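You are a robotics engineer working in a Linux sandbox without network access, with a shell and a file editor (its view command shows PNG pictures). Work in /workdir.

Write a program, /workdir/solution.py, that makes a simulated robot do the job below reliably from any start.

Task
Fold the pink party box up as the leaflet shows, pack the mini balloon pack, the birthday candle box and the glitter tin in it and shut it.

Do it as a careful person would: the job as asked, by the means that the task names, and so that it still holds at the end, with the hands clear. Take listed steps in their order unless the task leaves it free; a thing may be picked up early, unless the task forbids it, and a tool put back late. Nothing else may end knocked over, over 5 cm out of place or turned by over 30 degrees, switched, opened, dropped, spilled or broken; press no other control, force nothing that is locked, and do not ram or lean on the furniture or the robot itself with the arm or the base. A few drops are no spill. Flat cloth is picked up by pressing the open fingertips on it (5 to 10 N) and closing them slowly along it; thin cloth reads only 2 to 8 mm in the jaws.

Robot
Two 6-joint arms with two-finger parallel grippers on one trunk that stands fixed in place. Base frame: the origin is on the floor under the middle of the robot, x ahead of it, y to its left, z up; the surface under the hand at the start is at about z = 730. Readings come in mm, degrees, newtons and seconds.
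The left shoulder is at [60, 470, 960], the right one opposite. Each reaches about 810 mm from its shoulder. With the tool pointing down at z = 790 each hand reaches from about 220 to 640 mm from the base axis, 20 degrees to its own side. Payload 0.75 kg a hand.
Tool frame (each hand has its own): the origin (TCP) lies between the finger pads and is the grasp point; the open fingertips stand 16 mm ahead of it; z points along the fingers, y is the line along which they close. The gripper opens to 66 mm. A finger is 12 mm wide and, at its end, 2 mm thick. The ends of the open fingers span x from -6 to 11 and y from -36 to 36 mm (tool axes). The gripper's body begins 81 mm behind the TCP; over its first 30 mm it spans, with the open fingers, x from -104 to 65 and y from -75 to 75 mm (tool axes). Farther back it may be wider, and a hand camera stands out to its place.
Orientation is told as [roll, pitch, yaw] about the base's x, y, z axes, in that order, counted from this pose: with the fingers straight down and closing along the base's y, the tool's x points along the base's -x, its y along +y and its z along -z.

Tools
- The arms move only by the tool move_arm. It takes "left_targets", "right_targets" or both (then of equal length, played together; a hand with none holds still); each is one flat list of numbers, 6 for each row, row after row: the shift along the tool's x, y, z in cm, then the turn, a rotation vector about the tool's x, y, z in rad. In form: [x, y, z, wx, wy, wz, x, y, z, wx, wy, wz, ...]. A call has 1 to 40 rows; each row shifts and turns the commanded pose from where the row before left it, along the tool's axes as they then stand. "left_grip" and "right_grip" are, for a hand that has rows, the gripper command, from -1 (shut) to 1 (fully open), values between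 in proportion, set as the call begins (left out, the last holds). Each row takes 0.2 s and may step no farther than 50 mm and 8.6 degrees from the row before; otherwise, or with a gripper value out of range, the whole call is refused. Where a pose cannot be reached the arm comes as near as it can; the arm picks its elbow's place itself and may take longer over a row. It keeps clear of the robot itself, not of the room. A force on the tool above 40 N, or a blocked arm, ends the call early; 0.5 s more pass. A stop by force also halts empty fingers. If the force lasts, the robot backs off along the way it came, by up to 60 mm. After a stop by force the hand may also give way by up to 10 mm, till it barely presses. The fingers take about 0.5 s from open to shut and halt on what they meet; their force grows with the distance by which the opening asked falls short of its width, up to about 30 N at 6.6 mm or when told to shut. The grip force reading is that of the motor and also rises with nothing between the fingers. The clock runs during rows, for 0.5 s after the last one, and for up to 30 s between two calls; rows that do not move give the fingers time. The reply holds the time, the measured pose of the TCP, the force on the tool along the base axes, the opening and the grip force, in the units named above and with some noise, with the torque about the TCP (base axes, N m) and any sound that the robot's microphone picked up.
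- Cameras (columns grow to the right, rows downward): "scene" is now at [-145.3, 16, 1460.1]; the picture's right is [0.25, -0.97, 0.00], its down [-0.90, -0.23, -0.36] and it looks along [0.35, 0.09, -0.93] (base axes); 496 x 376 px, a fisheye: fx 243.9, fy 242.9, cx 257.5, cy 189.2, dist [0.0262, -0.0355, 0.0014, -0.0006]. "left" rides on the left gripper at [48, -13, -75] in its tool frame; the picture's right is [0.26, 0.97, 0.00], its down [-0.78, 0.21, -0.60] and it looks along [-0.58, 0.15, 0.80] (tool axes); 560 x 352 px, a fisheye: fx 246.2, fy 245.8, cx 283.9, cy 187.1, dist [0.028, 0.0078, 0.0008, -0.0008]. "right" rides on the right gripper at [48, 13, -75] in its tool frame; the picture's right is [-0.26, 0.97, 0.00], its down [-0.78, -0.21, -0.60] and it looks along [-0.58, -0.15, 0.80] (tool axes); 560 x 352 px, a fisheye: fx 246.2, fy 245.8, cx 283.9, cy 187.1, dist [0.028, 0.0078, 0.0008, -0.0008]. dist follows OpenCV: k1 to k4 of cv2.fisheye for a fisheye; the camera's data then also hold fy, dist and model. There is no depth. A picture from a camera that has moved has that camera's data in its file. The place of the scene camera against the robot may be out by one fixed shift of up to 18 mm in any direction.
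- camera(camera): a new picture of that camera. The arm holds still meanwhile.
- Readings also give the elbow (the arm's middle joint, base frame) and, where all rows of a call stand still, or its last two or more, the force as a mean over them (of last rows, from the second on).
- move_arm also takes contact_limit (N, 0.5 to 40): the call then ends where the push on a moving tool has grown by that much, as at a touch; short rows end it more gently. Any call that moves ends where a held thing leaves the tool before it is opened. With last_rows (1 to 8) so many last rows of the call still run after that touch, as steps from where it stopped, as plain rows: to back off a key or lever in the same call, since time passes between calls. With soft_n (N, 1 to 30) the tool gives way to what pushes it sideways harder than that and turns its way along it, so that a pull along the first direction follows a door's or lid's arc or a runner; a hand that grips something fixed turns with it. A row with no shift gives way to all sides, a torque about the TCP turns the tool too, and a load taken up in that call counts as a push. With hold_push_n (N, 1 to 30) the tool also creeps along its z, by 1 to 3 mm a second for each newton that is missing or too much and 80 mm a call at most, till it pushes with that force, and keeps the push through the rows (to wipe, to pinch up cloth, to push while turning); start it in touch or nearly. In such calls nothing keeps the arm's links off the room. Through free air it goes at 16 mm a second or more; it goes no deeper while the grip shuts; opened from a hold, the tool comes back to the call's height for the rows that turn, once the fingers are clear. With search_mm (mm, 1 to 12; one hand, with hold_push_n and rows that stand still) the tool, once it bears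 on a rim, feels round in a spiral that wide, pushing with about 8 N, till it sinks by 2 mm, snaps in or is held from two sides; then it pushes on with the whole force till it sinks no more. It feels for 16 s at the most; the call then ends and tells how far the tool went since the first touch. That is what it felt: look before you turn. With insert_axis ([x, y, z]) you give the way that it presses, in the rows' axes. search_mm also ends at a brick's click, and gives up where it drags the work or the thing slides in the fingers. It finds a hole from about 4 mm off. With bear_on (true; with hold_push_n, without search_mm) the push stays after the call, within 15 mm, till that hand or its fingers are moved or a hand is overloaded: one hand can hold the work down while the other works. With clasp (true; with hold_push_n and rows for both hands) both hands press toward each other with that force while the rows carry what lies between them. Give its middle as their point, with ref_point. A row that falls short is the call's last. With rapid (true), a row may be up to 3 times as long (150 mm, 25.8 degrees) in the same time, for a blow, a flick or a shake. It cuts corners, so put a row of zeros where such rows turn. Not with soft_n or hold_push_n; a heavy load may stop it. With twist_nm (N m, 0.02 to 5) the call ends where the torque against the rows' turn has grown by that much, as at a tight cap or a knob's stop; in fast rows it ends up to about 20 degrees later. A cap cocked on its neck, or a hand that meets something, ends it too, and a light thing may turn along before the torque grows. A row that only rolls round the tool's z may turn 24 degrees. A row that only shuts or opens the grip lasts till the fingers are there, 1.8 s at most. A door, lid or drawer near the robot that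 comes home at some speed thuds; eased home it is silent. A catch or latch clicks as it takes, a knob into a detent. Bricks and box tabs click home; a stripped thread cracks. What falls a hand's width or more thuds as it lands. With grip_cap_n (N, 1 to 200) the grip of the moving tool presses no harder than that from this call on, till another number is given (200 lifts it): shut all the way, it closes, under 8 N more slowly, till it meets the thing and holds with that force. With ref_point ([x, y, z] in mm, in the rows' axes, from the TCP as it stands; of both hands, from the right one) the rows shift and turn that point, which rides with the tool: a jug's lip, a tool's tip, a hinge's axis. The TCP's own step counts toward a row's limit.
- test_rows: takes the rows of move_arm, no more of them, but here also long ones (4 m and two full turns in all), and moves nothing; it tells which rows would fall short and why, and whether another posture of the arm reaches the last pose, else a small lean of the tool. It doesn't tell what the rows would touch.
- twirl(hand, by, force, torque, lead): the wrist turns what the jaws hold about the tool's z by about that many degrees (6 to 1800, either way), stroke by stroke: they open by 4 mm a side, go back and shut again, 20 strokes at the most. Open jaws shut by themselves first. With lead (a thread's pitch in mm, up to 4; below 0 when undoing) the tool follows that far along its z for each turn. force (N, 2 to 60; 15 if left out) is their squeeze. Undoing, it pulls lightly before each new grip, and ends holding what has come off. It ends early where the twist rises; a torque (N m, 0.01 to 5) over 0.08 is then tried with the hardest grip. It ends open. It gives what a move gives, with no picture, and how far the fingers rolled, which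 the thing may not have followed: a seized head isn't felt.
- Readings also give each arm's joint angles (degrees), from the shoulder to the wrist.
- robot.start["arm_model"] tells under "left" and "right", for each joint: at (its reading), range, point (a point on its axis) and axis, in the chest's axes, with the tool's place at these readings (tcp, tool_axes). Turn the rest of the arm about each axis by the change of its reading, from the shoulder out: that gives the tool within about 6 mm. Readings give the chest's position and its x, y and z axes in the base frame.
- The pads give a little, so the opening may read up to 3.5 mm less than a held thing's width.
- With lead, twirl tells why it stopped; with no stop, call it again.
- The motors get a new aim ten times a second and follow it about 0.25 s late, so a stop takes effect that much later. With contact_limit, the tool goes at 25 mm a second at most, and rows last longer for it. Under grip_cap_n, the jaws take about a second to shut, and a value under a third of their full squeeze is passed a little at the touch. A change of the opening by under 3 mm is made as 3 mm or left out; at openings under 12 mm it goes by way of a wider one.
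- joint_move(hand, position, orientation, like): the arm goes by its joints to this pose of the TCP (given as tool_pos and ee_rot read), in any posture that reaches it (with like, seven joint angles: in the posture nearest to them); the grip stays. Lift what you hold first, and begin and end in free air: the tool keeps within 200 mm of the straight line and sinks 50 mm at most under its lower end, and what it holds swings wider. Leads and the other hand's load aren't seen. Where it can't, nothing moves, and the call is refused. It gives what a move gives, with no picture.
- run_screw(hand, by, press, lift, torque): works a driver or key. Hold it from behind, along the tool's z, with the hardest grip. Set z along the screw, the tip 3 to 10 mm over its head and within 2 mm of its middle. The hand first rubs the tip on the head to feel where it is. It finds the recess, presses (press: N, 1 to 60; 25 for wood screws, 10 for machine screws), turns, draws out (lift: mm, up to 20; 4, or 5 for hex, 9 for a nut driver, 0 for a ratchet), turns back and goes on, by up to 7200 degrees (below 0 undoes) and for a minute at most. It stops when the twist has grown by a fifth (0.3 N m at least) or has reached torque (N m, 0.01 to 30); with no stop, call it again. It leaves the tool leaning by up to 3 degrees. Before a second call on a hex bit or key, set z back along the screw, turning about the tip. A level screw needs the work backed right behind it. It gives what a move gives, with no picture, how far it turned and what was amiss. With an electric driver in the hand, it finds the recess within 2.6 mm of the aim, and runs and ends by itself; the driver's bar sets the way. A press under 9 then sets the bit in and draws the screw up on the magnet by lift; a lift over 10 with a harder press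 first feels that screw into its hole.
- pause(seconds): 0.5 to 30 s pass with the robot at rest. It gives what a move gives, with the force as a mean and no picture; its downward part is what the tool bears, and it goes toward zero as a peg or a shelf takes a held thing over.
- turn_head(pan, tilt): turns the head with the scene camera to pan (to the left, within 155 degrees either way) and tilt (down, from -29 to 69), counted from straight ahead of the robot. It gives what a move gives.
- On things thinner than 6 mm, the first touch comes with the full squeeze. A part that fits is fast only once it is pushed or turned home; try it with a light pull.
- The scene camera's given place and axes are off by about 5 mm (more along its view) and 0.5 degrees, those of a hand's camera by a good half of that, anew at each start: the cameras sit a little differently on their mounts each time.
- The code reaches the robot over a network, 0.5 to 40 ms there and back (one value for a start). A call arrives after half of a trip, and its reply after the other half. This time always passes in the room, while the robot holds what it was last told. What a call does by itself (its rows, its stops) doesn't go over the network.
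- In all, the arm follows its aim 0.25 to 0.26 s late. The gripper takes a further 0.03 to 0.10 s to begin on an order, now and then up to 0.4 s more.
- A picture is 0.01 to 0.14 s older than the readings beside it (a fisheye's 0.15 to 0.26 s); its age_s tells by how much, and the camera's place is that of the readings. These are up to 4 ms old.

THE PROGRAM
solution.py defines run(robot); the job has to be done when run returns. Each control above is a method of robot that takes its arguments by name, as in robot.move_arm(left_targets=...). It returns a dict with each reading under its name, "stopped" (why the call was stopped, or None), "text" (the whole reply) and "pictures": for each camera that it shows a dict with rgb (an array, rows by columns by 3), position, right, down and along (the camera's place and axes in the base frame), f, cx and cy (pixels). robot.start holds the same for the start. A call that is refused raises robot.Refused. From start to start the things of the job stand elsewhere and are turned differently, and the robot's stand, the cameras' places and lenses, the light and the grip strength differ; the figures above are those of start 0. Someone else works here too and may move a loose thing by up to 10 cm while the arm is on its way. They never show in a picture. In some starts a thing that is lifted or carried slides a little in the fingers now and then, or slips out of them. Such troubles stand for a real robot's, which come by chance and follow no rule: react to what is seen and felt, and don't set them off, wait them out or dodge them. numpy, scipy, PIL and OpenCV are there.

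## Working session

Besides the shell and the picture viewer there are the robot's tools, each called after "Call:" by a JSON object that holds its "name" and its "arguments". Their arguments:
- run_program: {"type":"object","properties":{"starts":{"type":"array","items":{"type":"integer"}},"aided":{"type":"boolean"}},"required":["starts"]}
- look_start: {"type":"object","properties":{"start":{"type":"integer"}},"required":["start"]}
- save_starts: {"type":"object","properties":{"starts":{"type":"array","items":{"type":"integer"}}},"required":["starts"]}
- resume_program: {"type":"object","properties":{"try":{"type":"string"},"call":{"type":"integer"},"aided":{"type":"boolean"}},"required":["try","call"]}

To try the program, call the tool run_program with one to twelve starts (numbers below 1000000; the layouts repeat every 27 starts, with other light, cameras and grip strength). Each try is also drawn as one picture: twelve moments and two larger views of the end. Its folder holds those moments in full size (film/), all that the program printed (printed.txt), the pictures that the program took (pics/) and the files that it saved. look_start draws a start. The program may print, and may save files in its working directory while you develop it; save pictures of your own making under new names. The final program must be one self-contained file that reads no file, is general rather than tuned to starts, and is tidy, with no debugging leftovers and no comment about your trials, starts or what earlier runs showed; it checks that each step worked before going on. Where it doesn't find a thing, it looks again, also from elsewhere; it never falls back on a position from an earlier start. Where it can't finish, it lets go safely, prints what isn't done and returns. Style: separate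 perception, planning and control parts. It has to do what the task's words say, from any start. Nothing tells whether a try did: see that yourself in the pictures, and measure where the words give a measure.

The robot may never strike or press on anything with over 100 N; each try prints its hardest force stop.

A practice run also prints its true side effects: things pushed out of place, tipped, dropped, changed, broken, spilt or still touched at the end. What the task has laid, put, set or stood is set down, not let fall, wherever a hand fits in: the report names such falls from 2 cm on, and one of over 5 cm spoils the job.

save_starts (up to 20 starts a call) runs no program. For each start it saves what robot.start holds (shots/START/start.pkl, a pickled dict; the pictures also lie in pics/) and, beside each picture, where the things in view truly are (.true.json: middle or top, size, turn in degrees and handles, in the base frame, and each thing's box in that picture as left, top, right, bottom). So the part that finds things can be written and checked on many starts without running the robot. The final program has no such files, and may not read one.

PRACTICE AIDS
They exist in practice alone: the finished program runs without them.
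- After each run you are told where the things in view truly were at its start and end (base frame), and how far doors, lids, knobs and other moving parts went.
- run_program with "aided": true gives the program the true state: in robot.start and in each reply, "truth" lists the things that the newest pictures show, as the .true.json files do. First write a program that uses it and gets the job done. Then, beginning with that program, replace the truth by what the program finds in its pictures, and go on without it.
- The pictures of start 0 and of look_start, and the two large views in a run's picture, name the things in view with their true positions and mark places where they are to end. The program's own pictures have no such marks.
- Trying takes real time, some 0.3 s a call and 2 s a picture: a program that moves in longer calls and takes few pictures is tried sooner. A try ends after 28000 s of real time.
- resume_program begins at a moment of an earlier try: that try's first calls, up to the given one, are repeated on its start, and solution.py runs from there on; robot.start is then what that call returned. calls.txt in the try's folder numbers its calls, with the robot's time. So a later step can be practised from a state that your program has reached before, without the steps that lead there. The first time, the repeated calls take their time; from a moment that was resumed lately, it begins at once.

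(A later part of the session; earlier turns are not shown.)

View /workdir/v/tableedge.png

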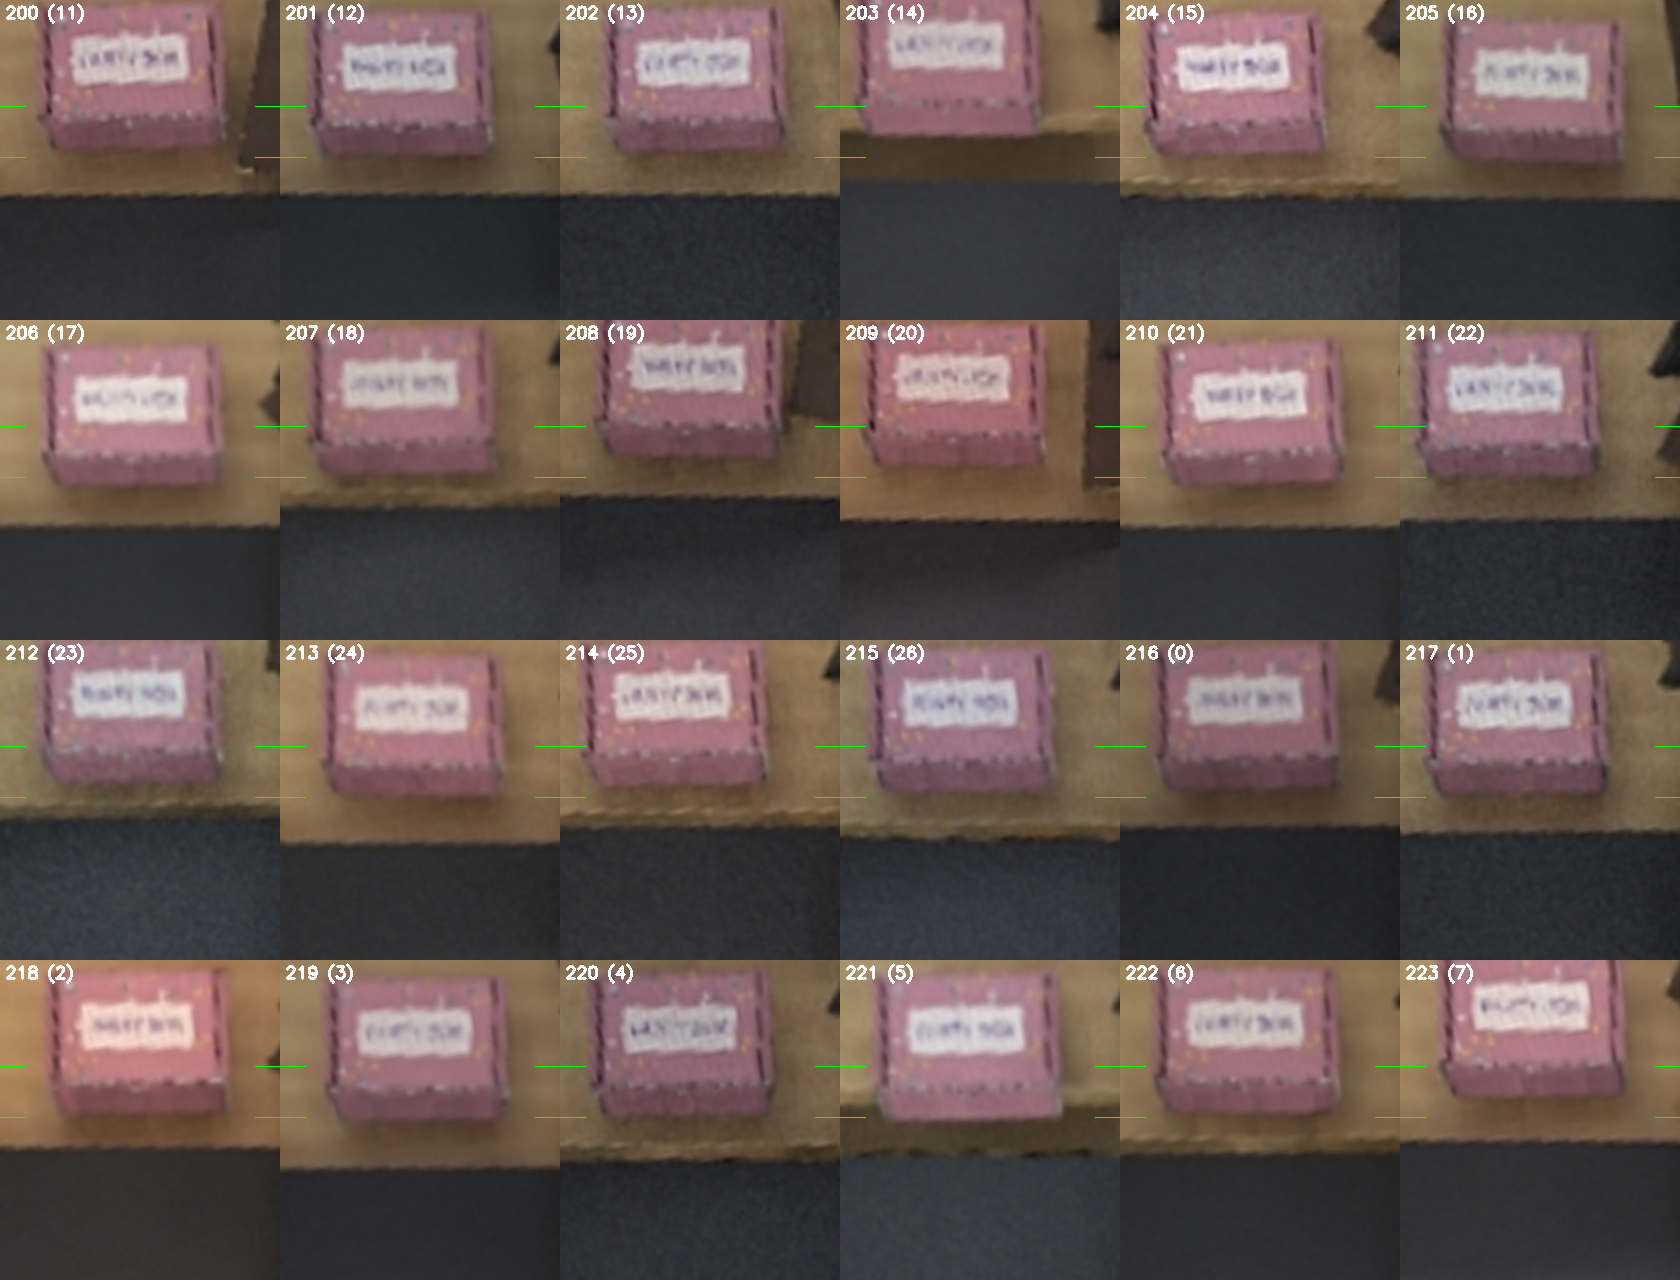

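View /workdir/v/tableedge_shots.png

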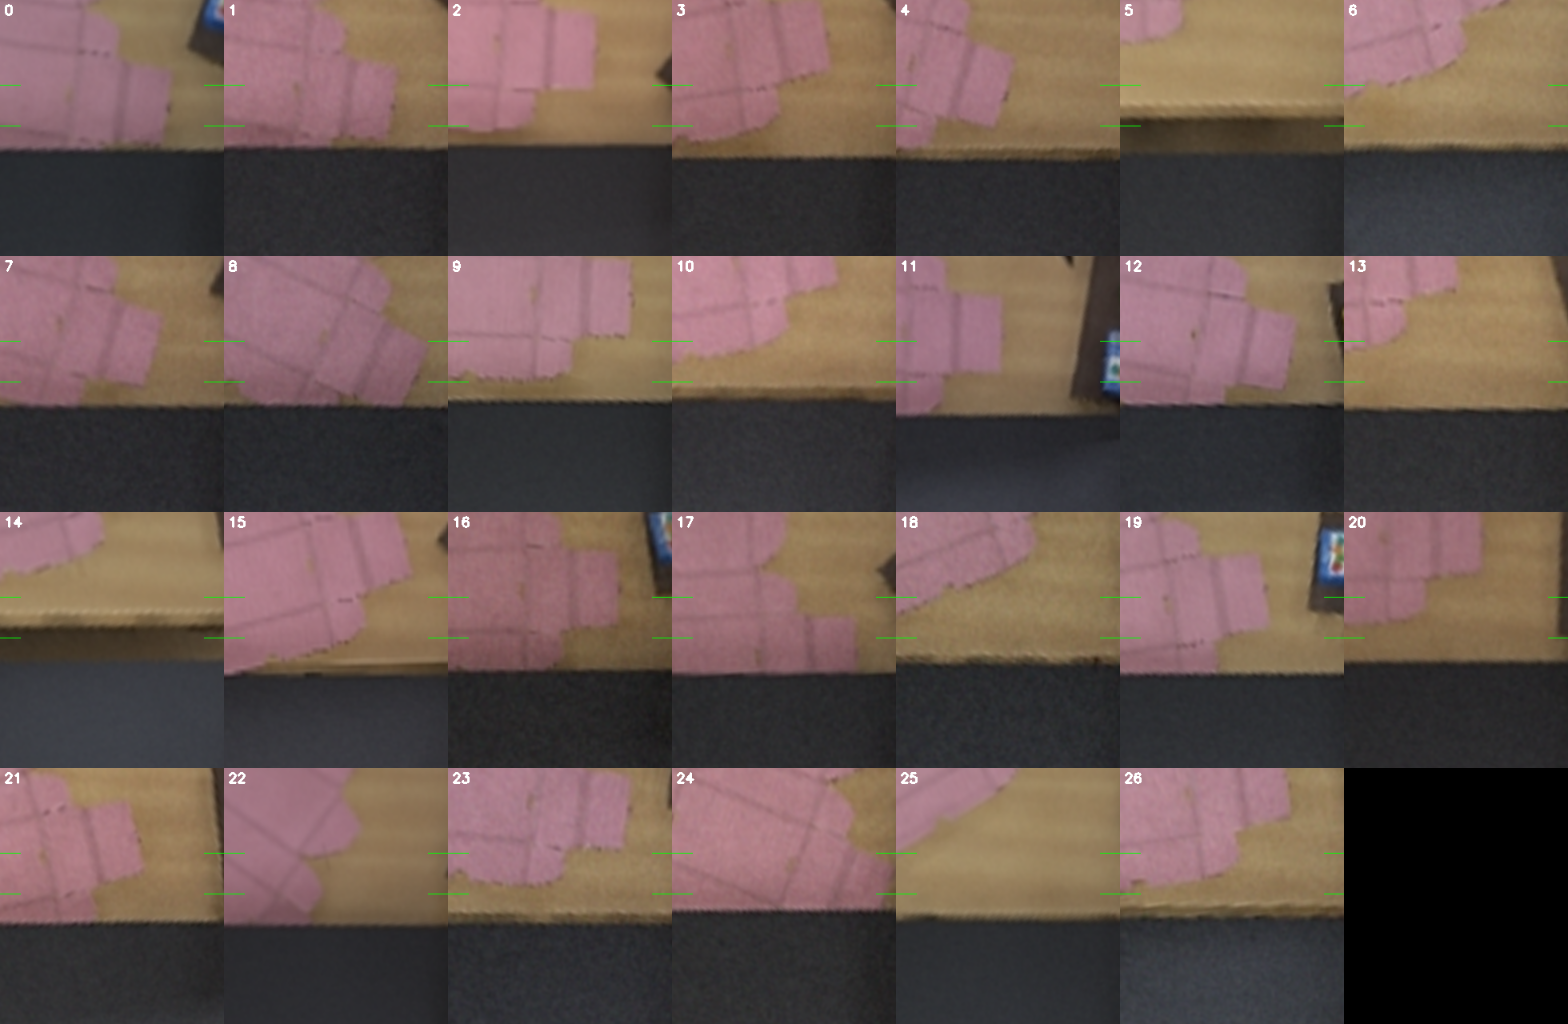

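```bash
cd /workdir && wc -l src/*.py && cat src/steps.py
```

```text
   93 src/box.py
  280 src/control.py
   91 src/geom.py
   83 src/kinematics.py
  259 src/plan.py
  112 src/room.py
  329 src/sight.py
  680 src/steps.py
   99 src/watch.py
 2026 total
from watch import *

# ---------------------------------------------------------------------------
# The job, step by step
# ---------------------------------------------------------------------------

LANDING = np.array([335.0, 170.0, 18.0])
WORKPLACE = np.array([350.0, 158.0, 0.0])
PACKING_PLACE = np.array([335.0, 112.0, 44.0])
CLOSING_PLACE = np.array([315.0, 105.0, 0.0])
SETTING_TIME = 8.0
TABLE_FRICTION = 0.45
DRAG_PRESS = 12.0


def side_creases(side):
    return [f"{SIDE_NAME[side]} {part}" for part in ("outer wall", "wall top", "inner wall")]


def ears_of(side):
    return [f"{SIDE_NAME[side]} {end} ear" for end in ("front", "back")]


def closed_side(side):
    return dict(zip(side_creases(side) + ears_of(side), (90, 83, 97, 90, 90)))


class Job(Lookout):

    def __init__(self, robot):
        super().__init__(robot)
        self.first_place = None
        self.spot = np.array([5.0, 0.0, CARD])

    def approach(self, arm, plan, gap, lifted=False):
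        """Takes the hand to the pose that `plan` gives for the box, and on if the box then shows elsewhere."""
        for _ in range(3):
            target = plan(self.box)
            self.swing(arm, target, gap=gap, grip_cap_n=200)
            self.look(arm, lifted=lifted)
            if gap_between(plan(self.box), target)[0] < 14:
                return
        raise Trouble("the box does not stay in its place")

    def pinch(self, arm):
        self.grip(arm, 0, still=3, grip_cap_n=200)
        self.check_hold(arm)

    @staticmethod
    def check_hold(arm, least=0.5):
        if arm.gap < least:
            raise Trouble(f"the {arm.side} hand does not hold the card")

    def check_fold(self, name, least):
        if self.box.angles[name] < least:
            raise Trouble(f"the {name} stands at only {self.box.angles[name]:.0f} degrees")

    @contextmanager
    def carrying(self, arm, set_down):
        """If a step goes wrong while the hand still has its load, that is set down before the trouble is passed on."""
        try:
            yield
        except Trouble:
            if arm.gap > 0.5:
                self.back_out(self.other(arm))
                self.park(self.other(arm))
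                set_down()
            raise
        finally:
            arm.carried = NOTHING

    # The front wall and the back wall

    def drag_blank(self):
        """Slides the blank under both fingertips to where the left hand can work on its front wall."""
        arm, goal = self.left, np.array([np.clip(self.first_place[0] - 35, 364, 415), 220])
        for _ in range(4):
            if (np.abs(self.box.place[:2] - goal) < [14, 16]).all():
                return
            self.approach(arm, lambda box: raised(drag_stance(box), 70), OPENING)
            self.press(arm, drag_stance(self.box), DRAG_PRESS)
            way, start = np.array([*(goal - self.box.place[:2]), 0]), arm.hand
            down = arm.push = arm.push + np.clip(arm.bearing - 16, 0, 7) * Z
            self.move(arm, [arm.goal])
            arm.push = down + DRAG_PRESS * TABLE_FRICTION * unit(way)
            self.move(arm, [pose(way + 4 * unit(way)) @ arm.goal], speed=30)
            self.box = Box(*(self.box.place + (arm.hand - start)[:3, 3] * [1, 1, 0]), self.box.angles)
            arm.push = down
            self.move(arm, [arm.hand])
            self.let_up(arm, [raised(arm.goal, 12), raised(arm.goal, 70)])
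            self.look(arm)

    def lever_front_wall(self):
        """The jaws squeeze between the wall's edge and the card inside its crease, and the hand rolls."""
        arm, name = self.left, "front wall"
        panel, start = PANELS[name], np.radians(self.box.angles[name])
        self.approach(arm, lambda box: raised(lever_stance(box)[0], 45 + panel.length * np.sin(start)), OPENING)
        stance, inset, span = lever_stance(self.box)
        out, axis = self.box.frame[:3, :3] @ panel.out, self.box.frame[:3, :3] @ panel.axis
        inner, fresh = -np.sign(stance[:3, 1] @ out), start < 0.15
        top, still = (55, 2) if fresh else (52, 18)
        self.move(arm, [raised(stance, 30 + panel.length * np.sin(start))])
        self.press(arm, stance, 20)
        arm.rest_on(inner)
        self.move(arm, [pose(out * ((65.3 - span) / 2 + 1)) @ arm.goal], gap=0, grip_cap_n=13, still=6)
        hand, tip = arm.rest_on(inner)

        def at(roll):
            shift = inner * inset * (np.cos(start) - np.cos(start + np.radians(1.15 * roll))) / 2
            return hinge(tip, axis, roll) @ hand @ pose([0, shift, 0])
        if fresh:
            self.move(arm, [at(1.1)], still=1)
        try:
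            self.move(arm, [at(r) for r in np.linspace(0, top, 11)[1:]], spin=40, still=still, grip_cap_n=10)
            pinched = self.leave_lever(arm, inner, axis, top)
        except Trouble:
            roll = int(gap_between(stance, arm.hand)[1])
            if roll > 30:
                self.roll_back(arm, inner, axis, roll - 25, 4)
            raise
        self.move(arm, [raised(stance, 100)], gap=OPENING)
        self.look(arm, expected={name: 76 if pinched else 0.6 * (np.degrees(start) + 1.15 * top) - 8})

    def leave_lever(self, arm, finger, axis, roll):
        """Eases off, rolls back and lets go. Tells whether the jaws had shut on the wall and folded it right over."""
        self.roll_back(arm, finger, axis, 0)
        if arm.gap > 35:
            self.roll_back(arm, finger, axis, 2, 4)
            self.roll_back(arm, finger, axis, roll - 28, 7)
            self.let_up(arm, [raised(arm.hand, 15), raised(arm.hand, 55)])
            return False
        self.roll_back(arm, finger, axis, roll + 6)
        self.let_up(arm, [raised(arm.hand, 1)])
        self.let_go(arm, 40, 80)
        return True

    def roll_back(self, arm, finger, axis, angle, widen=0):
        """The hand rolls back on one fingertip: lifted at a flat angle, that would take the card along."""
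        hand, tip = arm.rest_on(finger)
        wider, arm.push = hand @ pose([0, -finger * widen / 2, 0]), -11 * Z
        grip = dict(gap=arm.gap + widen, grip_cap_n=200) if widen else {}
        self.move(arm, [hinge(tip, axis, -a) @ wider for a in np.linspace(0, angle, 2 + angle // 7)], spin=40, **grip)

    def raise_front_wall(self):
        """Pinches the wall, turns the blank straight and folds the wall far over. Keeps hold of it."""
        arm = self.left
        overhang = max(0, PANELS["front wall"].length * np.cos(np.radians(self.box.angles["front wall"])) - 24)
        self.approach(arm, lambda box: raised(pose(-overhang * box.frame[:3, 0]) @ wall_grip(box, 85), 70), OPENING)
        grip = wall_grip(self.box, 85)
        wide = pose(-overhang * self.box.frame[:3, 0]) @ grip
        self.move(arm, [raised(wide, 40), raised(wide, -1), raised(grip, -1)])
        self.move(arm, [grip], gap=0, grip_cap_n=200, still=3)
        self.check_hold(arm)
        self.tow(arm, (360, 210, 0))
        self.move(arm, [wall_grip(self.box, a) for a in np.linspace(85, 141, 8)[1:]], spin=25)
        self.wait(SETTING_TIME)
        self.move(arm, [wall_grip(self.box, a) for a in np.linspace(141, 85, 8)[1:]], spin=25)
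        self.box = self.box.folded({"front wall": 85})

    def hand_over(self):
        """The left hand lifts the front of the blank and the right one takes it by its right flap."""
        left, right, start, angles = self.left, self.right, self.box.place, self.box.angles

        def lifted(f):
            place = start + (np.array([340, 150, 0]) - start) * np.clip(1.4 * f - 0.4, 0, 1)
            return Box(*place, angles, pitched(255, -30 * min(1, 1.5 * f)))
        self.move(left, [wall_grip(lifted(f), 85) for f in np.linspace(0, 1, 9)[1:]], speed=70, spin=20)
        self.box = lifted(1)
        self.check_hold(left)
        self.approach(right, lambda box: backed(flap_grip(box, RIGHT, 132), 110), 56, lifted=True)
        self.move(right, [flap_grip(self.box, RIGHT, 132)])
        self.pinch(right)

    def lower_by_front_wall(self):
        self.box = Box(345, 175, 0, self.box.angles)
        self.move(self.left, [wall_grip(self.box, 85)], speed=60, spin=20)

    def lower_by_flap(self):
        place, stages = (345, 180, 0), ((150, 0, 0), (100, 19, 0), (40, 8, 17))
        self.move(self.right, [flap_lowered(place, *stage) for stage in stages], speed=70)
        self.box = Box(*place, self.box.angles)

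    def lower_by_back_wall(self):
        stages = ((36, LANDING - [18, 0, 0], 62), (38, LANDING - [5, 0, 0], 30), (44, LANDING, 3))
        above, *down = (raised(back_grip(Box(*place, {"back wall": angle})), height) for angle, place, height in stages)
        self.move(self.left, [above], speed=90)
        self.move(self.left, down, speed=50)
        self.box = Box(*LANDING, self.box.angles)

    def hold_out(self, place, tilt):
        """The right hand carries the blank to that pose; it rolls a little, since the blank droops."""
        hold = flap_grip(Box(*place, tilt=tilt), RIGHT, 132)
        self.box = Box(*place, self.box.angles, tilt)
        self.move(self.right, [hinge(hold[:3, 3], self.box.frame[:3, 0], 4.5) @ hold], spin=25)
        self.check_hold(self.right)

    def crease_flap(self, side):
        """Bends a side flap up at the first crease of the wall's top, which then gives way before the second."""
        arm, grip = self.arm_at(side), flap_grip(self.box, side, 141)
        self.move(arm, [grip])
        self.pinch(arm)
        bent = [hinge(apply(grip, 3 * Z), side * self.box.frame[:3, 0], a) @ grip for a in np.linspace(0, 104, 12)]
        self.move(arm, bent[1:], spin=35, speed=150)
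        self.move(arm, bent[-2:4:-1], spin=35)
        self.let_go(arm, 40)
        self.box = self.box.folded({SIDE_NAME[side] + " wall top": 46})

    def crease_left_flap(self):
        self.hold_out((350, 25, 0), pitched(-5, 5, 165))
        self.approach(self.left, lambda box: backed(flap_grip(box, LEFT, 141), 90), 60, lifted=True)
        self.crease_flap(LEFT)

    def take_back_wall(self):
        """The right hand holds the blank out and the left one takes it by its back wall."""
        left, place, tilt = self.left, (330, 60, 22), pitched(-5, 22, 190)
        self.swing(left, raised(backed(back_grip(Box(*place, tilt=tilt)), 130), 30), gap=56)
        self.hold_out(place, tilt)
        self.approach(left, lambda box: backed(back_grip(box), 90), 56, lifted=True)
        self.move(left, [back_grip(self.box)])
        self.pinch(left)

    def crease_right_flap(self):
        self.grip(self.right, 20)
        self.crease_flap(RIGHT)
        self.park(self.right)
        self.check_hold(self.left)

    def raise_back_wall(self):
        """Sets the blank down by its back wall and folds that far over."""
        arm, folding = self.left, np.array([362.0, 205, 6])

        def at(angle, place):
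            return raised(back_grip(Box(*place, {"back wall": angle})), 1)
        self.lower_by_back_wall()
        self.move(arm, [at(a, LANDING + (folding - LANDING) * min(1, (a - 44) / 60))
                        for a in np.linspace(44, 138, 16)[1:]], spin=25)
        self.wait(SETTING_TIME)
        self.move(arm, [at(a, folding) for a in np.linspace(138, 86, 8)[1:]], spin=25)
        self.move(arm, [at(84, WORKPLACE)], speed=70)
        self.let_go(arm, 40)
        self.box = Box(*WORKPLACE, {"front wall": 80})
        self.look(arm, expected={"back wall": 78, "left wall top": 46, "right wall top": 46})

    def raise_long_walls(self):
        if self.box.angles["back wall"] < 60:
            self.drag_blank()
            for _ in range(5):
                if self.box.angles["front wall"] < 50:
                    self.lever_front_wall()
            self.check_fold("front wall", 45)
            self.raise_front_wall()
            with self.carrying(self.left, self.lower_by_front_wall):
                self.hand_over()
            with self.carrying(self.right, self.lower_by_flap):
                self.let_go(self.left, 40, 110)
                self.box = self.box.folded({"front wall": 82})
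                if self.box.angles["left wall top"] < 20:
                    self.crease_left_flap()
                self.take_back_wall()
            with self.carrying(self.left, self.lower_by_back_wall):
                self.crease_right_flap()
            self.raise_back_wall()
        self.check_fold("front wall", 65)
        self.check_fold("back wall", 65)

    # The ears

    def hold(self, side):
        """That side's hand holds the blank down on the table."""
        arm = self.arm_at(side)
        self.approach(arm, lambda box: backed(hold_down(box, side), 90), 60)
        self.press(arm, hold_down(self.box, side), 20)

    def fold_ear(self, side, end):
        arm, name = self.arm_at(side), f"{SIDE_NAME[side]} {end} ear"
        first = min(self.box.angles[name], 60)

        def start(box):
            return ear_push(box, side, end, first, away=EAR_GAP[end] / 2 - 3)
        self.approach(arm, lambda box: pose(side * 42 * box.frame[:3, 1] + 26 * Z) @ start(box), EAR_GAP[end])
        self.move(arm, [start(self.box)])
        self.move(arm, [ear_push(self.box, side, end, a) for a in np.linspace(first, 143, 16)[1:]], speed=60)
        self.wait(SETTING_TIME)
        path = [ear_push(self.box, side, end, a, away=1) for a in np.linspace(143, 72, 6)[1:]]
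        self.move(arm, path + [raised(path[-1], 60)], speed=80)
        self.look(arm, expected={name: 84})
        self.check_fold(name, 60)

    def fold_ears(self):
        for side, ends in ((RIGHT, ("back", "front")), (LEFT, ("front", "back"))):
            ends = [end for end in ends if self.box.angles[f"{SIDE_NAME[side]} {end} ear"] < 60]
            if ends:
                self.hold(-side)
                for end in ends:
                    self.fold_ear(side, end)
                if side == RIGHT:
                    self.release(self.left)

    # The side walls

    def tow(self, arm, place):
        """Slides the box by the wall that the hand holds."""
        grip = inverse(self.box.frame) @ arm.goal
        self.move(arm, [Box(*on).frame @ grip for on in np.linspace(self.box.place, place, 4)[1:]], speed=70)
        self.box = Box(*place, self.box.angles)

    def shift_box(self, place):
        """The left hand takes the box by its finished left wall and slides it. Keeps hold of it."""
        arm = self.left
        self.approach(arm, lambda box: raised(wall_pinch(box, LEFT), 60), 36)
        self.move(arm, [raised(wall_pinch(self.box, LEFT), 40), wall_pinch(self.box, LEFT)])
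        self.pinch(arm)
        self.tow(arm, place)

    def move_box(self, place):
        if (np.abs(self.box.place - place) > [12, 12, 6]).any():
            self.shift_box(place)
            self.let_go(self.left, 30, 60)

    def raise_side(self, side, slide=0.0):
        """Takes the side flap by its inner wall and draws the outer wall up, while the other hand slides the box."""
< truncated lines 332-381 >
...            return
            slack = 3 + min(lean, 3)
            gap += slack
            self.move(arm, [pose(-slack / 2 * self.box.frame[:3, 0]) @ arm.goal], gap=gap, still=2)
            self.look(self.other(arm))

    def roll_side(self, side):
        """Pushes the flap over the ears and squeezes it till its tab locks. Ends with open jaws astride the wall."""
        arm, names, box = self.arm_at(side), side_creases(side), self.box
        sweep = flap_sweep(box, side, OPENING)
        self.move(arm, sweep[:2], gap=OPENING)
        self.move(arm, sweep[2:] + [roll_push(box, side, (89, 94, 20), 42, OPENING)], speed=60)
        if (arm.hand - arm.goal)[2, 3] > 9:
            raise Trouble(f"the {names[2]} does not give way")
        for fold in (128, 141, 152):
            gap = 10 + 44 * np.sin(np.radians(fold))
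            self.move(arm, [roll_push(box, side, (90, 96, fold - 96), 44, gap, -4)], gap=gap)
        self.move(arm, [wall_squeeze(box, side, 18, 26, -5)], gap=0, still=3, grip_cap_n=20)
        self.check_hold(arm, 5)
        if arm.gap > 11:
            self.move(arm, [wall_squeeze(box, side, 18, 21, 2), wall_squeeze(box, side, 18, 14, 8)], spin=12, still=2)
        self.lock_tab(side)

    def lock_tab(self, side):
        """Rolling the shut jaws inward draws the inner wall down along the outer one, till the tab clicks."""
        arm, box = self.arm_at(side), self.box
        for height in (18, 14, 11, 10, 10, 10):
            self.move(arm, [wall_squeeze(box, side, height, 9.5, -9)], spin=12, still=1, grip_cap_n=20)
            if "click" in self.heard:
                break
            self.move(arm, [wall_squeeze(box, side, height - 7, 9.5, -6)], speed=10, still=1, grip_cap_n=12)
            if "click" in self.heard:
                break
            self.move(arm, [wall_squeeze(box, side, height - 4, 9.5, 5)], spin=15, grip_cap_n=5)
        else:
            raise Trouble(f"the {SIDE_NAME[side]} tab does not lock")
        self.box = box.folded(closed_side(side))
        self.wait(SETTING_TIME / 2)
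        self.move(arm, [arm.goal, wall_squeeze(box, side, 26, 9.5, 0)], gap=26, spin=15, speed=25, grip_cap_n=200)

    def close_side(self, side):
        """Rolls a side wall, unless its tab has been heard to lock already."""
        if "click" not in self.heard:
            (self.close_left_side if side == LEFT else self.close_right_side)()
        self.box, self.heard = self.box.folded(closed_side(side)), ""

    def close_left_side(self):
        """Ends with the left hand holding the finished wall."""
        right = self.right
        if self.box.angles["left outer wall"] < 20:
            if not right.push.any():
                self.hold(RIGHT)
            self.raise_side(LEFT)
            self.release(right)
        else:
            self.approach(self.left, lambda box: flap_watch(box, LEFT), OPENING)
        self.draw_ears(RIGHT)
        self.roll_side(LEFT)
        self.pinch(self.left)
        self.let_up(right, [raised(right.hand, 12), raised(backed(right.hand, 60), 40)], gap=30)
        self.look(right, expected={name: 80 for name in ears_of(RIGHT)})

    def close_right_side(self):
        left, right = self.left, self.right
        if self.box.angles["right outer wall"] < 20:
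            if left.gap > 12:
                self.shift_box(WORKPLACE)
            for end in ("back", "front"):
                if self.box.angles[f"right {end} ear"] < 73:
                    self.fold_ear(RIGHT, end)
            self.tow(left, (318, 185, 0))
            self.raise_side(RIGHT, -80)
            self.let_go(left, 36, 70)
        else:
            self.move_box(CLOSING_PLACE)
            self.approach(right, lambda box: flap_watch(box, RIGHT), OPENING)
        self.hold_ridge(LEFT)
        self.look(right)
        self.roll_side(RIGHT)
        self.let_go(right, 28, 70)
        self.release(left)
        self.park(right)

    # The goods

    def hover_over(self, name, frame):
        """Brings the open jaws close over one of the goods, looking on the way. Returns its frame and the grasp."""
        arm, (_, width, height) = self.right, GOODS[name]

        def seen_again():
            return self.locate(name, [self.view(arm)], apply(frame, height * Z), 120)
        for _ in range(6):
            self.swing(arm, raised(plan_grasp(arm, name, frame, self.box, self.spot)[0], 70), gap=OPENING)
            seen = seen_again()
            if seen is not None:
                frame, (pick, place) = seen, plan_grasp(arm, name, seen, self.box, self.spot)
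                if gap_between(raised(pick, 70), arm.goal)[0] > 12 or abs(arm.reach(pick)[5] - arm.aim[5]) > 25:
                    continue
                self.glide(arm, raised(pick, 22), gap=min(OPENING, width + 22))
                seen = seen_again()
                if seen is not None and gap_between(seen, frame)[0] < 4:
                    return frame, pick, place
            frame = self.find(name) if seen is None else seen
        raise Trouble(f"the {name} does not stay in its place")

    def pick_up(self, name, frame):
        """Shuts the jaws on one of the goods. Returns that hand pose, and the one in the box for setting it down."""
        arm, (frame, pick, place) = self.right, self.hover_over(name, frame)
        self.lower(arm, pick, speed=40)
        self.grip(arm, 0, still=5, grip_cap_n=14)
        self.check_carried(name)
        arm.carried = apply(inverse(pick) @ frame, goods_rim(name))
        return pick, place

    def check_carried(self, name):
        if abs(self.right.gap - GOODS[name][1]) > 8:
            raise Trouble(f"the {name} is not in the hand")

    def lay(self, hand, height):
        """Comes down from that height to a pose, opens the jaws a little and leaves upwards."""
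        arm = self.right
        self.glide(arm, raised(hand, height))
        self.lower(arm, raised(hand, 0.5), speed=50)
        arm.carried = NOTHING
        self.grip(arm, arm.gap + 10, still=2, grip_cap_n=200)
        self.move(arm, [raised(hand, height + 25), raised(hand, height + 60)])

    def put_back(self, pick):
        arm = self.right
        self.move(arm, [raised(arm.hand, max(0, TABLE + 95 - arm.hand[2, 3]))])
        self.swing(arm, raised(pick, 70))
        self.lay(pick, 20)

    def lies_in_box(self, name):
        """Looks into the box for one of the goods. If it is there, the next one is to go on top of it or beside it."""
        arm, height, (x, _, level) = self.right, GOODS[name][2], self.spot
        self.swing(arm, self.box.frame @ goods_grip(pose([x, 0, 120]), 26), gap=OPENING)
        frame = self.locate(name, [self.view(arm)], apply(self.box.frame, self.spot + height * Z), 70, (TABLE + level,))
        if frame is None:
            return False
        along, across, _ = apply(inverse(self.box.frame), frame[:3, 3])
        if abs(along) > 45 or abs(across) > 70:
            return False
        if level == CARD or abs(across - self.spot[1]) < 28:
            self.spot = np.array([x, np.clip(across, -30, 30), level + height])
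        else:
            self.spot = np.array([x, -15 * np.sign(across), level])
        return True

    def pack(self, name):
        arm, level = self.right, self.spot[2]
        self.move_box(PACKING_PLACE)
        self.park(self.left)
        frame = self.find(name)
        if np.linalg.norm(frame[:2, 3] - self.box.place[:2]) < 110 and self.lies_in_box(name):
            return
        pick, place = self.pick_up(name, frame)
        with self.carrying(arm, partial(self.put_back, pick)):
            self.move(arm, [raised(pick, 80)])
            self.approach(arm, lambda box: raised(box.frame @ place, 90 - level), None)
            self.check_carried(name)
            self.lay(self.box.frame @ place, 60 - level)
        if not self.lies_in_box(name):
            raise Trouble(f"the {name} is not in the box")

    # The lid

    def bend_flap(self, name, side, top, slope):
        """Pinches a flap of the lid by its corner and turns it about its crease."""
        arm, first = self.arm_at(side), self.box.angles[name]
        self.approach(arm, lambda box: backed(corner_grip(box, name, side, first, slope), 55), 30)
        box, rest = self.box, 0.59 * top - 8
        self.move(arm, [corner_grip(box, name, side, first, slope)], speed=70)
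        self.pinch(arm)
        self.move(arm, [corner_grip(box, name, side, a, slope) for a in np.linspace(first, top, 9)[1:]], still=5)
        self.move(arm, [corner_grip(box, name, side, a, slope) for a in np.linspace(top, rest, 5)[1:]], spin=40)
        self.let_go(arm, 20, 45)
        self.look(arm, expected={name: rest})
        self.check_fold(name, 18)

    def crimp_flap(self, name, side, top, slope):
        """Folds a bent flap nearly flat on the lid, so that it springs back to a little over square."""
        arm, box = self.arm_at(side), self.box
        start = box.angles[name] - 8
        self.swing(arm, backed(crimp_grip(box, name, side, start, 38, slope), 40), gap=38)
        self.move(arm, [crimp_grip(box, name, side, a, 38, slope) for a in np.linspace(start, 128, 8)], speed=50)
        for angle in (145, top):
            gap = 1.5 + 34 * np.sin(np.radians(angle))
            self.move(arm, [crimp_grip(box, name, side, angle, gap, slope)], gap=gap, still=2, grip_cap_n=15)
        self.wait(SETTING_TIME)
        self.move(arm, [crimp_grip(box, name, side, 135, 40, slope)], gap=40, grip_cap_n=200)
        path = [crimp_grip(box, name, side, a, 40, slope) for a in (115, 95)]
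        self.move(arm, path + [backed(path[-1], 50)])
        self.look(arm, expected={name: 0.63 * (top - 7.6)})
        self.check_fold(name, 70)

    def fold_wing(self, side, bend_slope, crimp_slope):
        name = SIDE_NAME[side] + " lid wing"
        if self.box.angles[name] < 18:
            self.bend_flap(name, side, 75, bend_slope)
        if self.box.angles[name] < 70:
            self.crimp_flap(name, side, 160, crimp_slope)

    def fold_lid_flaps(self):
        self.park(self.right)
        self.move_box(CLOSING_PLACE)
        if self.box.angles["right lid wing"] < 70:
            self.hold_ridge(LEFT, 35)
            if self.box.angles["tuck flap"] < 18:
                self.bend_flap("tuck flap", RIGHT, 88, 16)
            self.fold_wing(RIGHT, 32, 70)
            self.release(self.left)
        self.hold_ridge(RIGHT, 35)
        self.fold_wing(LEFT, 26, 66)

    def tuck_lid(self):
        """One finger pushes the lid down while the other holds the tuck flap in, till that is behind the front wall."""
        arm, span = self.left, np.linalg.norm(np.subtract(*lid_span(self.box, 0, TUCKED)))
        if not self.right.push.any():
            self.move_box(CLOSING_PLACE)
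            self.hold_ridge(RIGHT, 35)

        def start(box):
            return lid_hand(box, box.angles["lid"], box.angles["tuck flap"] - 10, span, -1)
        self.approach(arm, lambda box: raised(start(box), 50), span)
        box, first = self.box, self.box.angles["lid"]
        self.move(arm, [start(box)], speed=60)
        states = [*np.linspace((first, box.angles["tuck flap"] - 10), (6, 80), 5)[1:], (10, 95), (16, 109)]
        states += [(lid, TUCKED) for lid in (24, 34, 44, 50, 57, 63, 70)]
        self.move(arm, [lid_hand(box, max(first, lid), tuck, span, -1) for lid, tuck in states], speed=50)
        for lid, gap in ((77, span + 5), (77, span + 11), (78, span + 19), (79, OPENING)):
            self.move(arm, [lid_hand(box, lid, TUCKED, gap, 1)], gap=gap)

    def shut_lid(self):
        arm = self.left
        if self.box.angles["lid"] < 70:
            self.tuck_lid()
        else:
            self.approach(arm, lambda box: raised(lid_hand(box, 77, TUCKED, OPENING, 1), 40), OPENING)
        self.move(arm, [lid_hand(self.box, a, TUCKED, OPENING, 1) for a in (83, 90)], speed=30)
        arm.push = -11 * Z
        self.grip(arm, OPENING)
        self.wait(SETTING_TIME)
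        self.let_up(arm, [raised(arm.goal, 15), raised(arm.goal, 80)], speed=40)
        if self.right.push.any():
            self.release(self.right)
        self.box = self.box.folded({"lid": 90, "tuck flap": 89})
        self.swing(arm, survey_pose(arm, self.box, SIDE_VIEW))
        self.look(arm, self.right, expected={"lid": 90})
        self.check_fold("lid", 83)

    # The whole

    def get_ready(self):
        self.calibrate()
        self.first_place = self.box.place

    def clear_hands(self):
        """Opens both hands and takes them out of the way, first the one that has more room."""
        arms = sorted((self.left, self.right), key=lambda arm: -way_out(arm, self.other(arm), self.box)[0])
        for action in (self.back_out, self.park):
            for arm in arms:
                try:
                    action(arm)
                except Trouble as trouble:
                    print(f"The {arm.side} hand is hindered: {trouble}")

    def back_out(self, arm):
        out = way_out(arm, self.other(arm), self.box)[1]
        arm.aim, arm.trim[:] = arm.joints.copy(), 0
        self.let_up(arm, [blend(arm.hand, out, 0.06)])
        self.move(arm, [arm.goal, arm.goal, out], gap=arm.gap + 16, grip_cap_n=200)

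    def stages(self):
        """What each stage is called, what does it and which creases it works on."""
        walls = ["back wall", "front wall", "left wall top", "right outer wall"]
        return [("finding the blank", self.get_ready, []),
                ("raising the front and back walls", self.raise_long_walls, walls),
                ("folding in the ears", self.fold_ears, ears_of(LEFT) + ears_of(RIGHT)),
                ("rolling the left wall", partial(self.close_side, LEFT), side_creases(LEFT) + ears_of(RIGHT)),
                ("rolling the right wall", partial(self.close_side, RIGHT), side_creases(RIGHT) + ears_of(RIGHT)),
                *((f"packing the {name}", partial(self.pack, name), []) for name in GOODS),
                ("folding the lid's flaps", self.fold_lid_flaps, ["tuck flap", "left lid wing", "right lid wing"]),
                ("shutting the lid", self.shut_lid, ["lid", "tuck flap"])]

    def attempt(self, what, stage, creases, tries=4):
        for again in range(tries):
            try:
                if again:
                    self.survey(creases)
                stage()
                return True
            except (Trouble, self.robot.Refused, ValueError, cv2.error) as trouble:
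                print(f"Trouble in {what}: {trouble}")
                self.clear_hands()
        return False

    def run(self):
        stages = self.stages()
        while stages and self.attempt(*stages[0]):
            stages.pop(0)
        if stages:
            print("Not done: " + ", ".join(stage[0] for stage in stages) + ".")
        else:
            self.clear_hands()
            print("The box is folded, packed and shut.")


def run(robot):
    Job(robot).run()
```

```bash
cd /workdir && cat src/watch.py; cat dev/build.py dev/full.py
```

```text
from control import *
from sight import *

# ---------------------------------------------------------------------------
# Looking: takes the pictures and keeps track of where things are
# ---------------------------------------------------------------------------

HEAD_POSES = ((10, 54), (30, 62), (-5, 62))
TABLE_MIDDLE = (350, 200, 0)
GOODS_MIDDLE = np.array([410, -120, TABLE + 25])
GOODS_LEVELS = (TABLE + 9, TABLE)


class Lookout(Body):

    def __init__(self, robot):
        super().__init__(robot)
        self.head = Head()
        self.box = Box(*TABLE_MIDDLE)

    def view(self, arm=None):
        """A picture from a hand's camera, or else from the scene camera."""
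        name = arm.side if arm else "scene"
        if arm:
            self.wait(0.5)
        picture = self.robot.camera(camera=name)["pictures"][name]
        if arm:
            return View(picture, arm, arm.joints.copy())
        axes = np.array([picture["right"], picture["down"], picture["along"]]).T
        return View(picture, self.head, pose(picture["position"], Rotation.from_matrix(axes).as_matrix()))

    def look(self, *arms, expected=(), lifted=False):
        """Sees where the box is now. `expected` tells how far the creases that were worked on should be folded."""
        views = [self.view()] + [self.view(arm) for arm in arms]
        self.box = track(views, self.box.folded(dict(expected)), list(expected), lifted)
        if not lifted and not shows(views, self.box):
            raise Trouble("the box is not where it was")

    def find_box(self):
        """Looks all over the table for the box, if need be with the head turned. Returns the picture that shows it."""
        for pan, tilt in HEAD_POSES:
            self.call(self.robot.turn_head, pan=pan, tilt=tilt)
            scene = self.view()
            box = search_table(scene, Box(*TABLE_MIDDLE, self.box.angles), 220, range(-72, 73, 4))
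            box = fit_outline([scene], box, doubt_of(box, 10), (30, 20, 12, 8))
            if shows([scene], box):
                self.box = box
                return scene
        raise Trouble("the box is not to be seen")

    def survey(self, creases):
        """Looks from all sides where the box is and how far these creases are folded."""
        views = [self.view()]
        for arm in (self.left, self.right):
            for stance in (OVERVIEW, SIDE_VIEW):
                self.swing(arm, survey_pose(arm, self.box, stance), gap=OPENING)
                views.append(self.view(arm))
            self.park(arm)
        box = recover(views, self.box, creases)
        if not shows(views, box):
            views[0] = self.find_box()
            box = recover(views, self.box, creases)
        self.box = box

    def calibrate(self):
        """Pictures of the flat blank from many sides tell how far hands and cameras are from where they are read."""
        self.find_box()
        self.park(self.right, gap=OPENING)
        for _ in range(3):
            before, views = self.box.place, []
            for arm in (self.left, self.right):
                for hand in CALIBRATION_POSES[arm.side]:
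                    self.swing(arm, hand, gap=OPENING)
                    views.append(self.view(arm))
                self.park(arm)
            views.append(self.find_box())
            if np.abs(self.box.place - before).max() < 5:
                break
        carriers = [self.left, self.right, self.head]
        self.box = fit_outline(views, self.box, doubt_of(self.box, 30), (45, 35, 25, 15, 8, 5, 4, 3), carriers)
        if sum(blur(view, self.box) > 0.8 for view in views) > 3:
            for carrier in carriers:
                carrier.errors[:] = 0
            raise Trouble("the cameras do not agree on the blank")

    def locate(self, name, views, near, reach, levels=GOODS_LEVELS):
        top = spot_goods(views, name, near, reach)
        return None if top is None else fit_goods(views, name, top, levels)

    def find(self, name):
        """The frame under one of the goods; the right hand looks from several places if the scene camera fails."""
        frame = self.locate(name, [self.view()], GOODS_MIDDLE, 260)
        for hand in SEARCH_POSES:
            if frame is None:
                self.swing(self.right, hand, gap=OPENING)
                frame = self.locate(name, [self.view(), self.view(self.right)], GOODS_MIDDLE, 320)
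        if frame is None:
            raise Trouble(f"the {name} is not to be seen")
        return frame
"""build.py : src/*.py -> final/solution.py"""
import re,os
head='''"""Folds the party box as its leaflet shows, packs the three goods in it and shuts it.

The parts, in this order: geometry and models of the arm and the box; perception (the box and the goods in the
pictures); planning (free ways and hand poses); control (from hand poses to the robot's rows); the job's steps.
"""

'''
parts=[re.sub(r'(?m)^from \w+ import \*\n','',open('/workdir/src/%s.py'%n).read()).strip('\n') for n in 'geom kinematics box sight room plan control watch steps'.split()]
os.makedirs('/workdir/final',exist_ok=True); open('/workdir/final/solution.py','w').write(head+'\n\n\n'.join(parts)+'\n')
import sys; sys.path.insert(0,'/workdir/dev')
from traced import *
def run(robot):
    Traced(robot).run()
```

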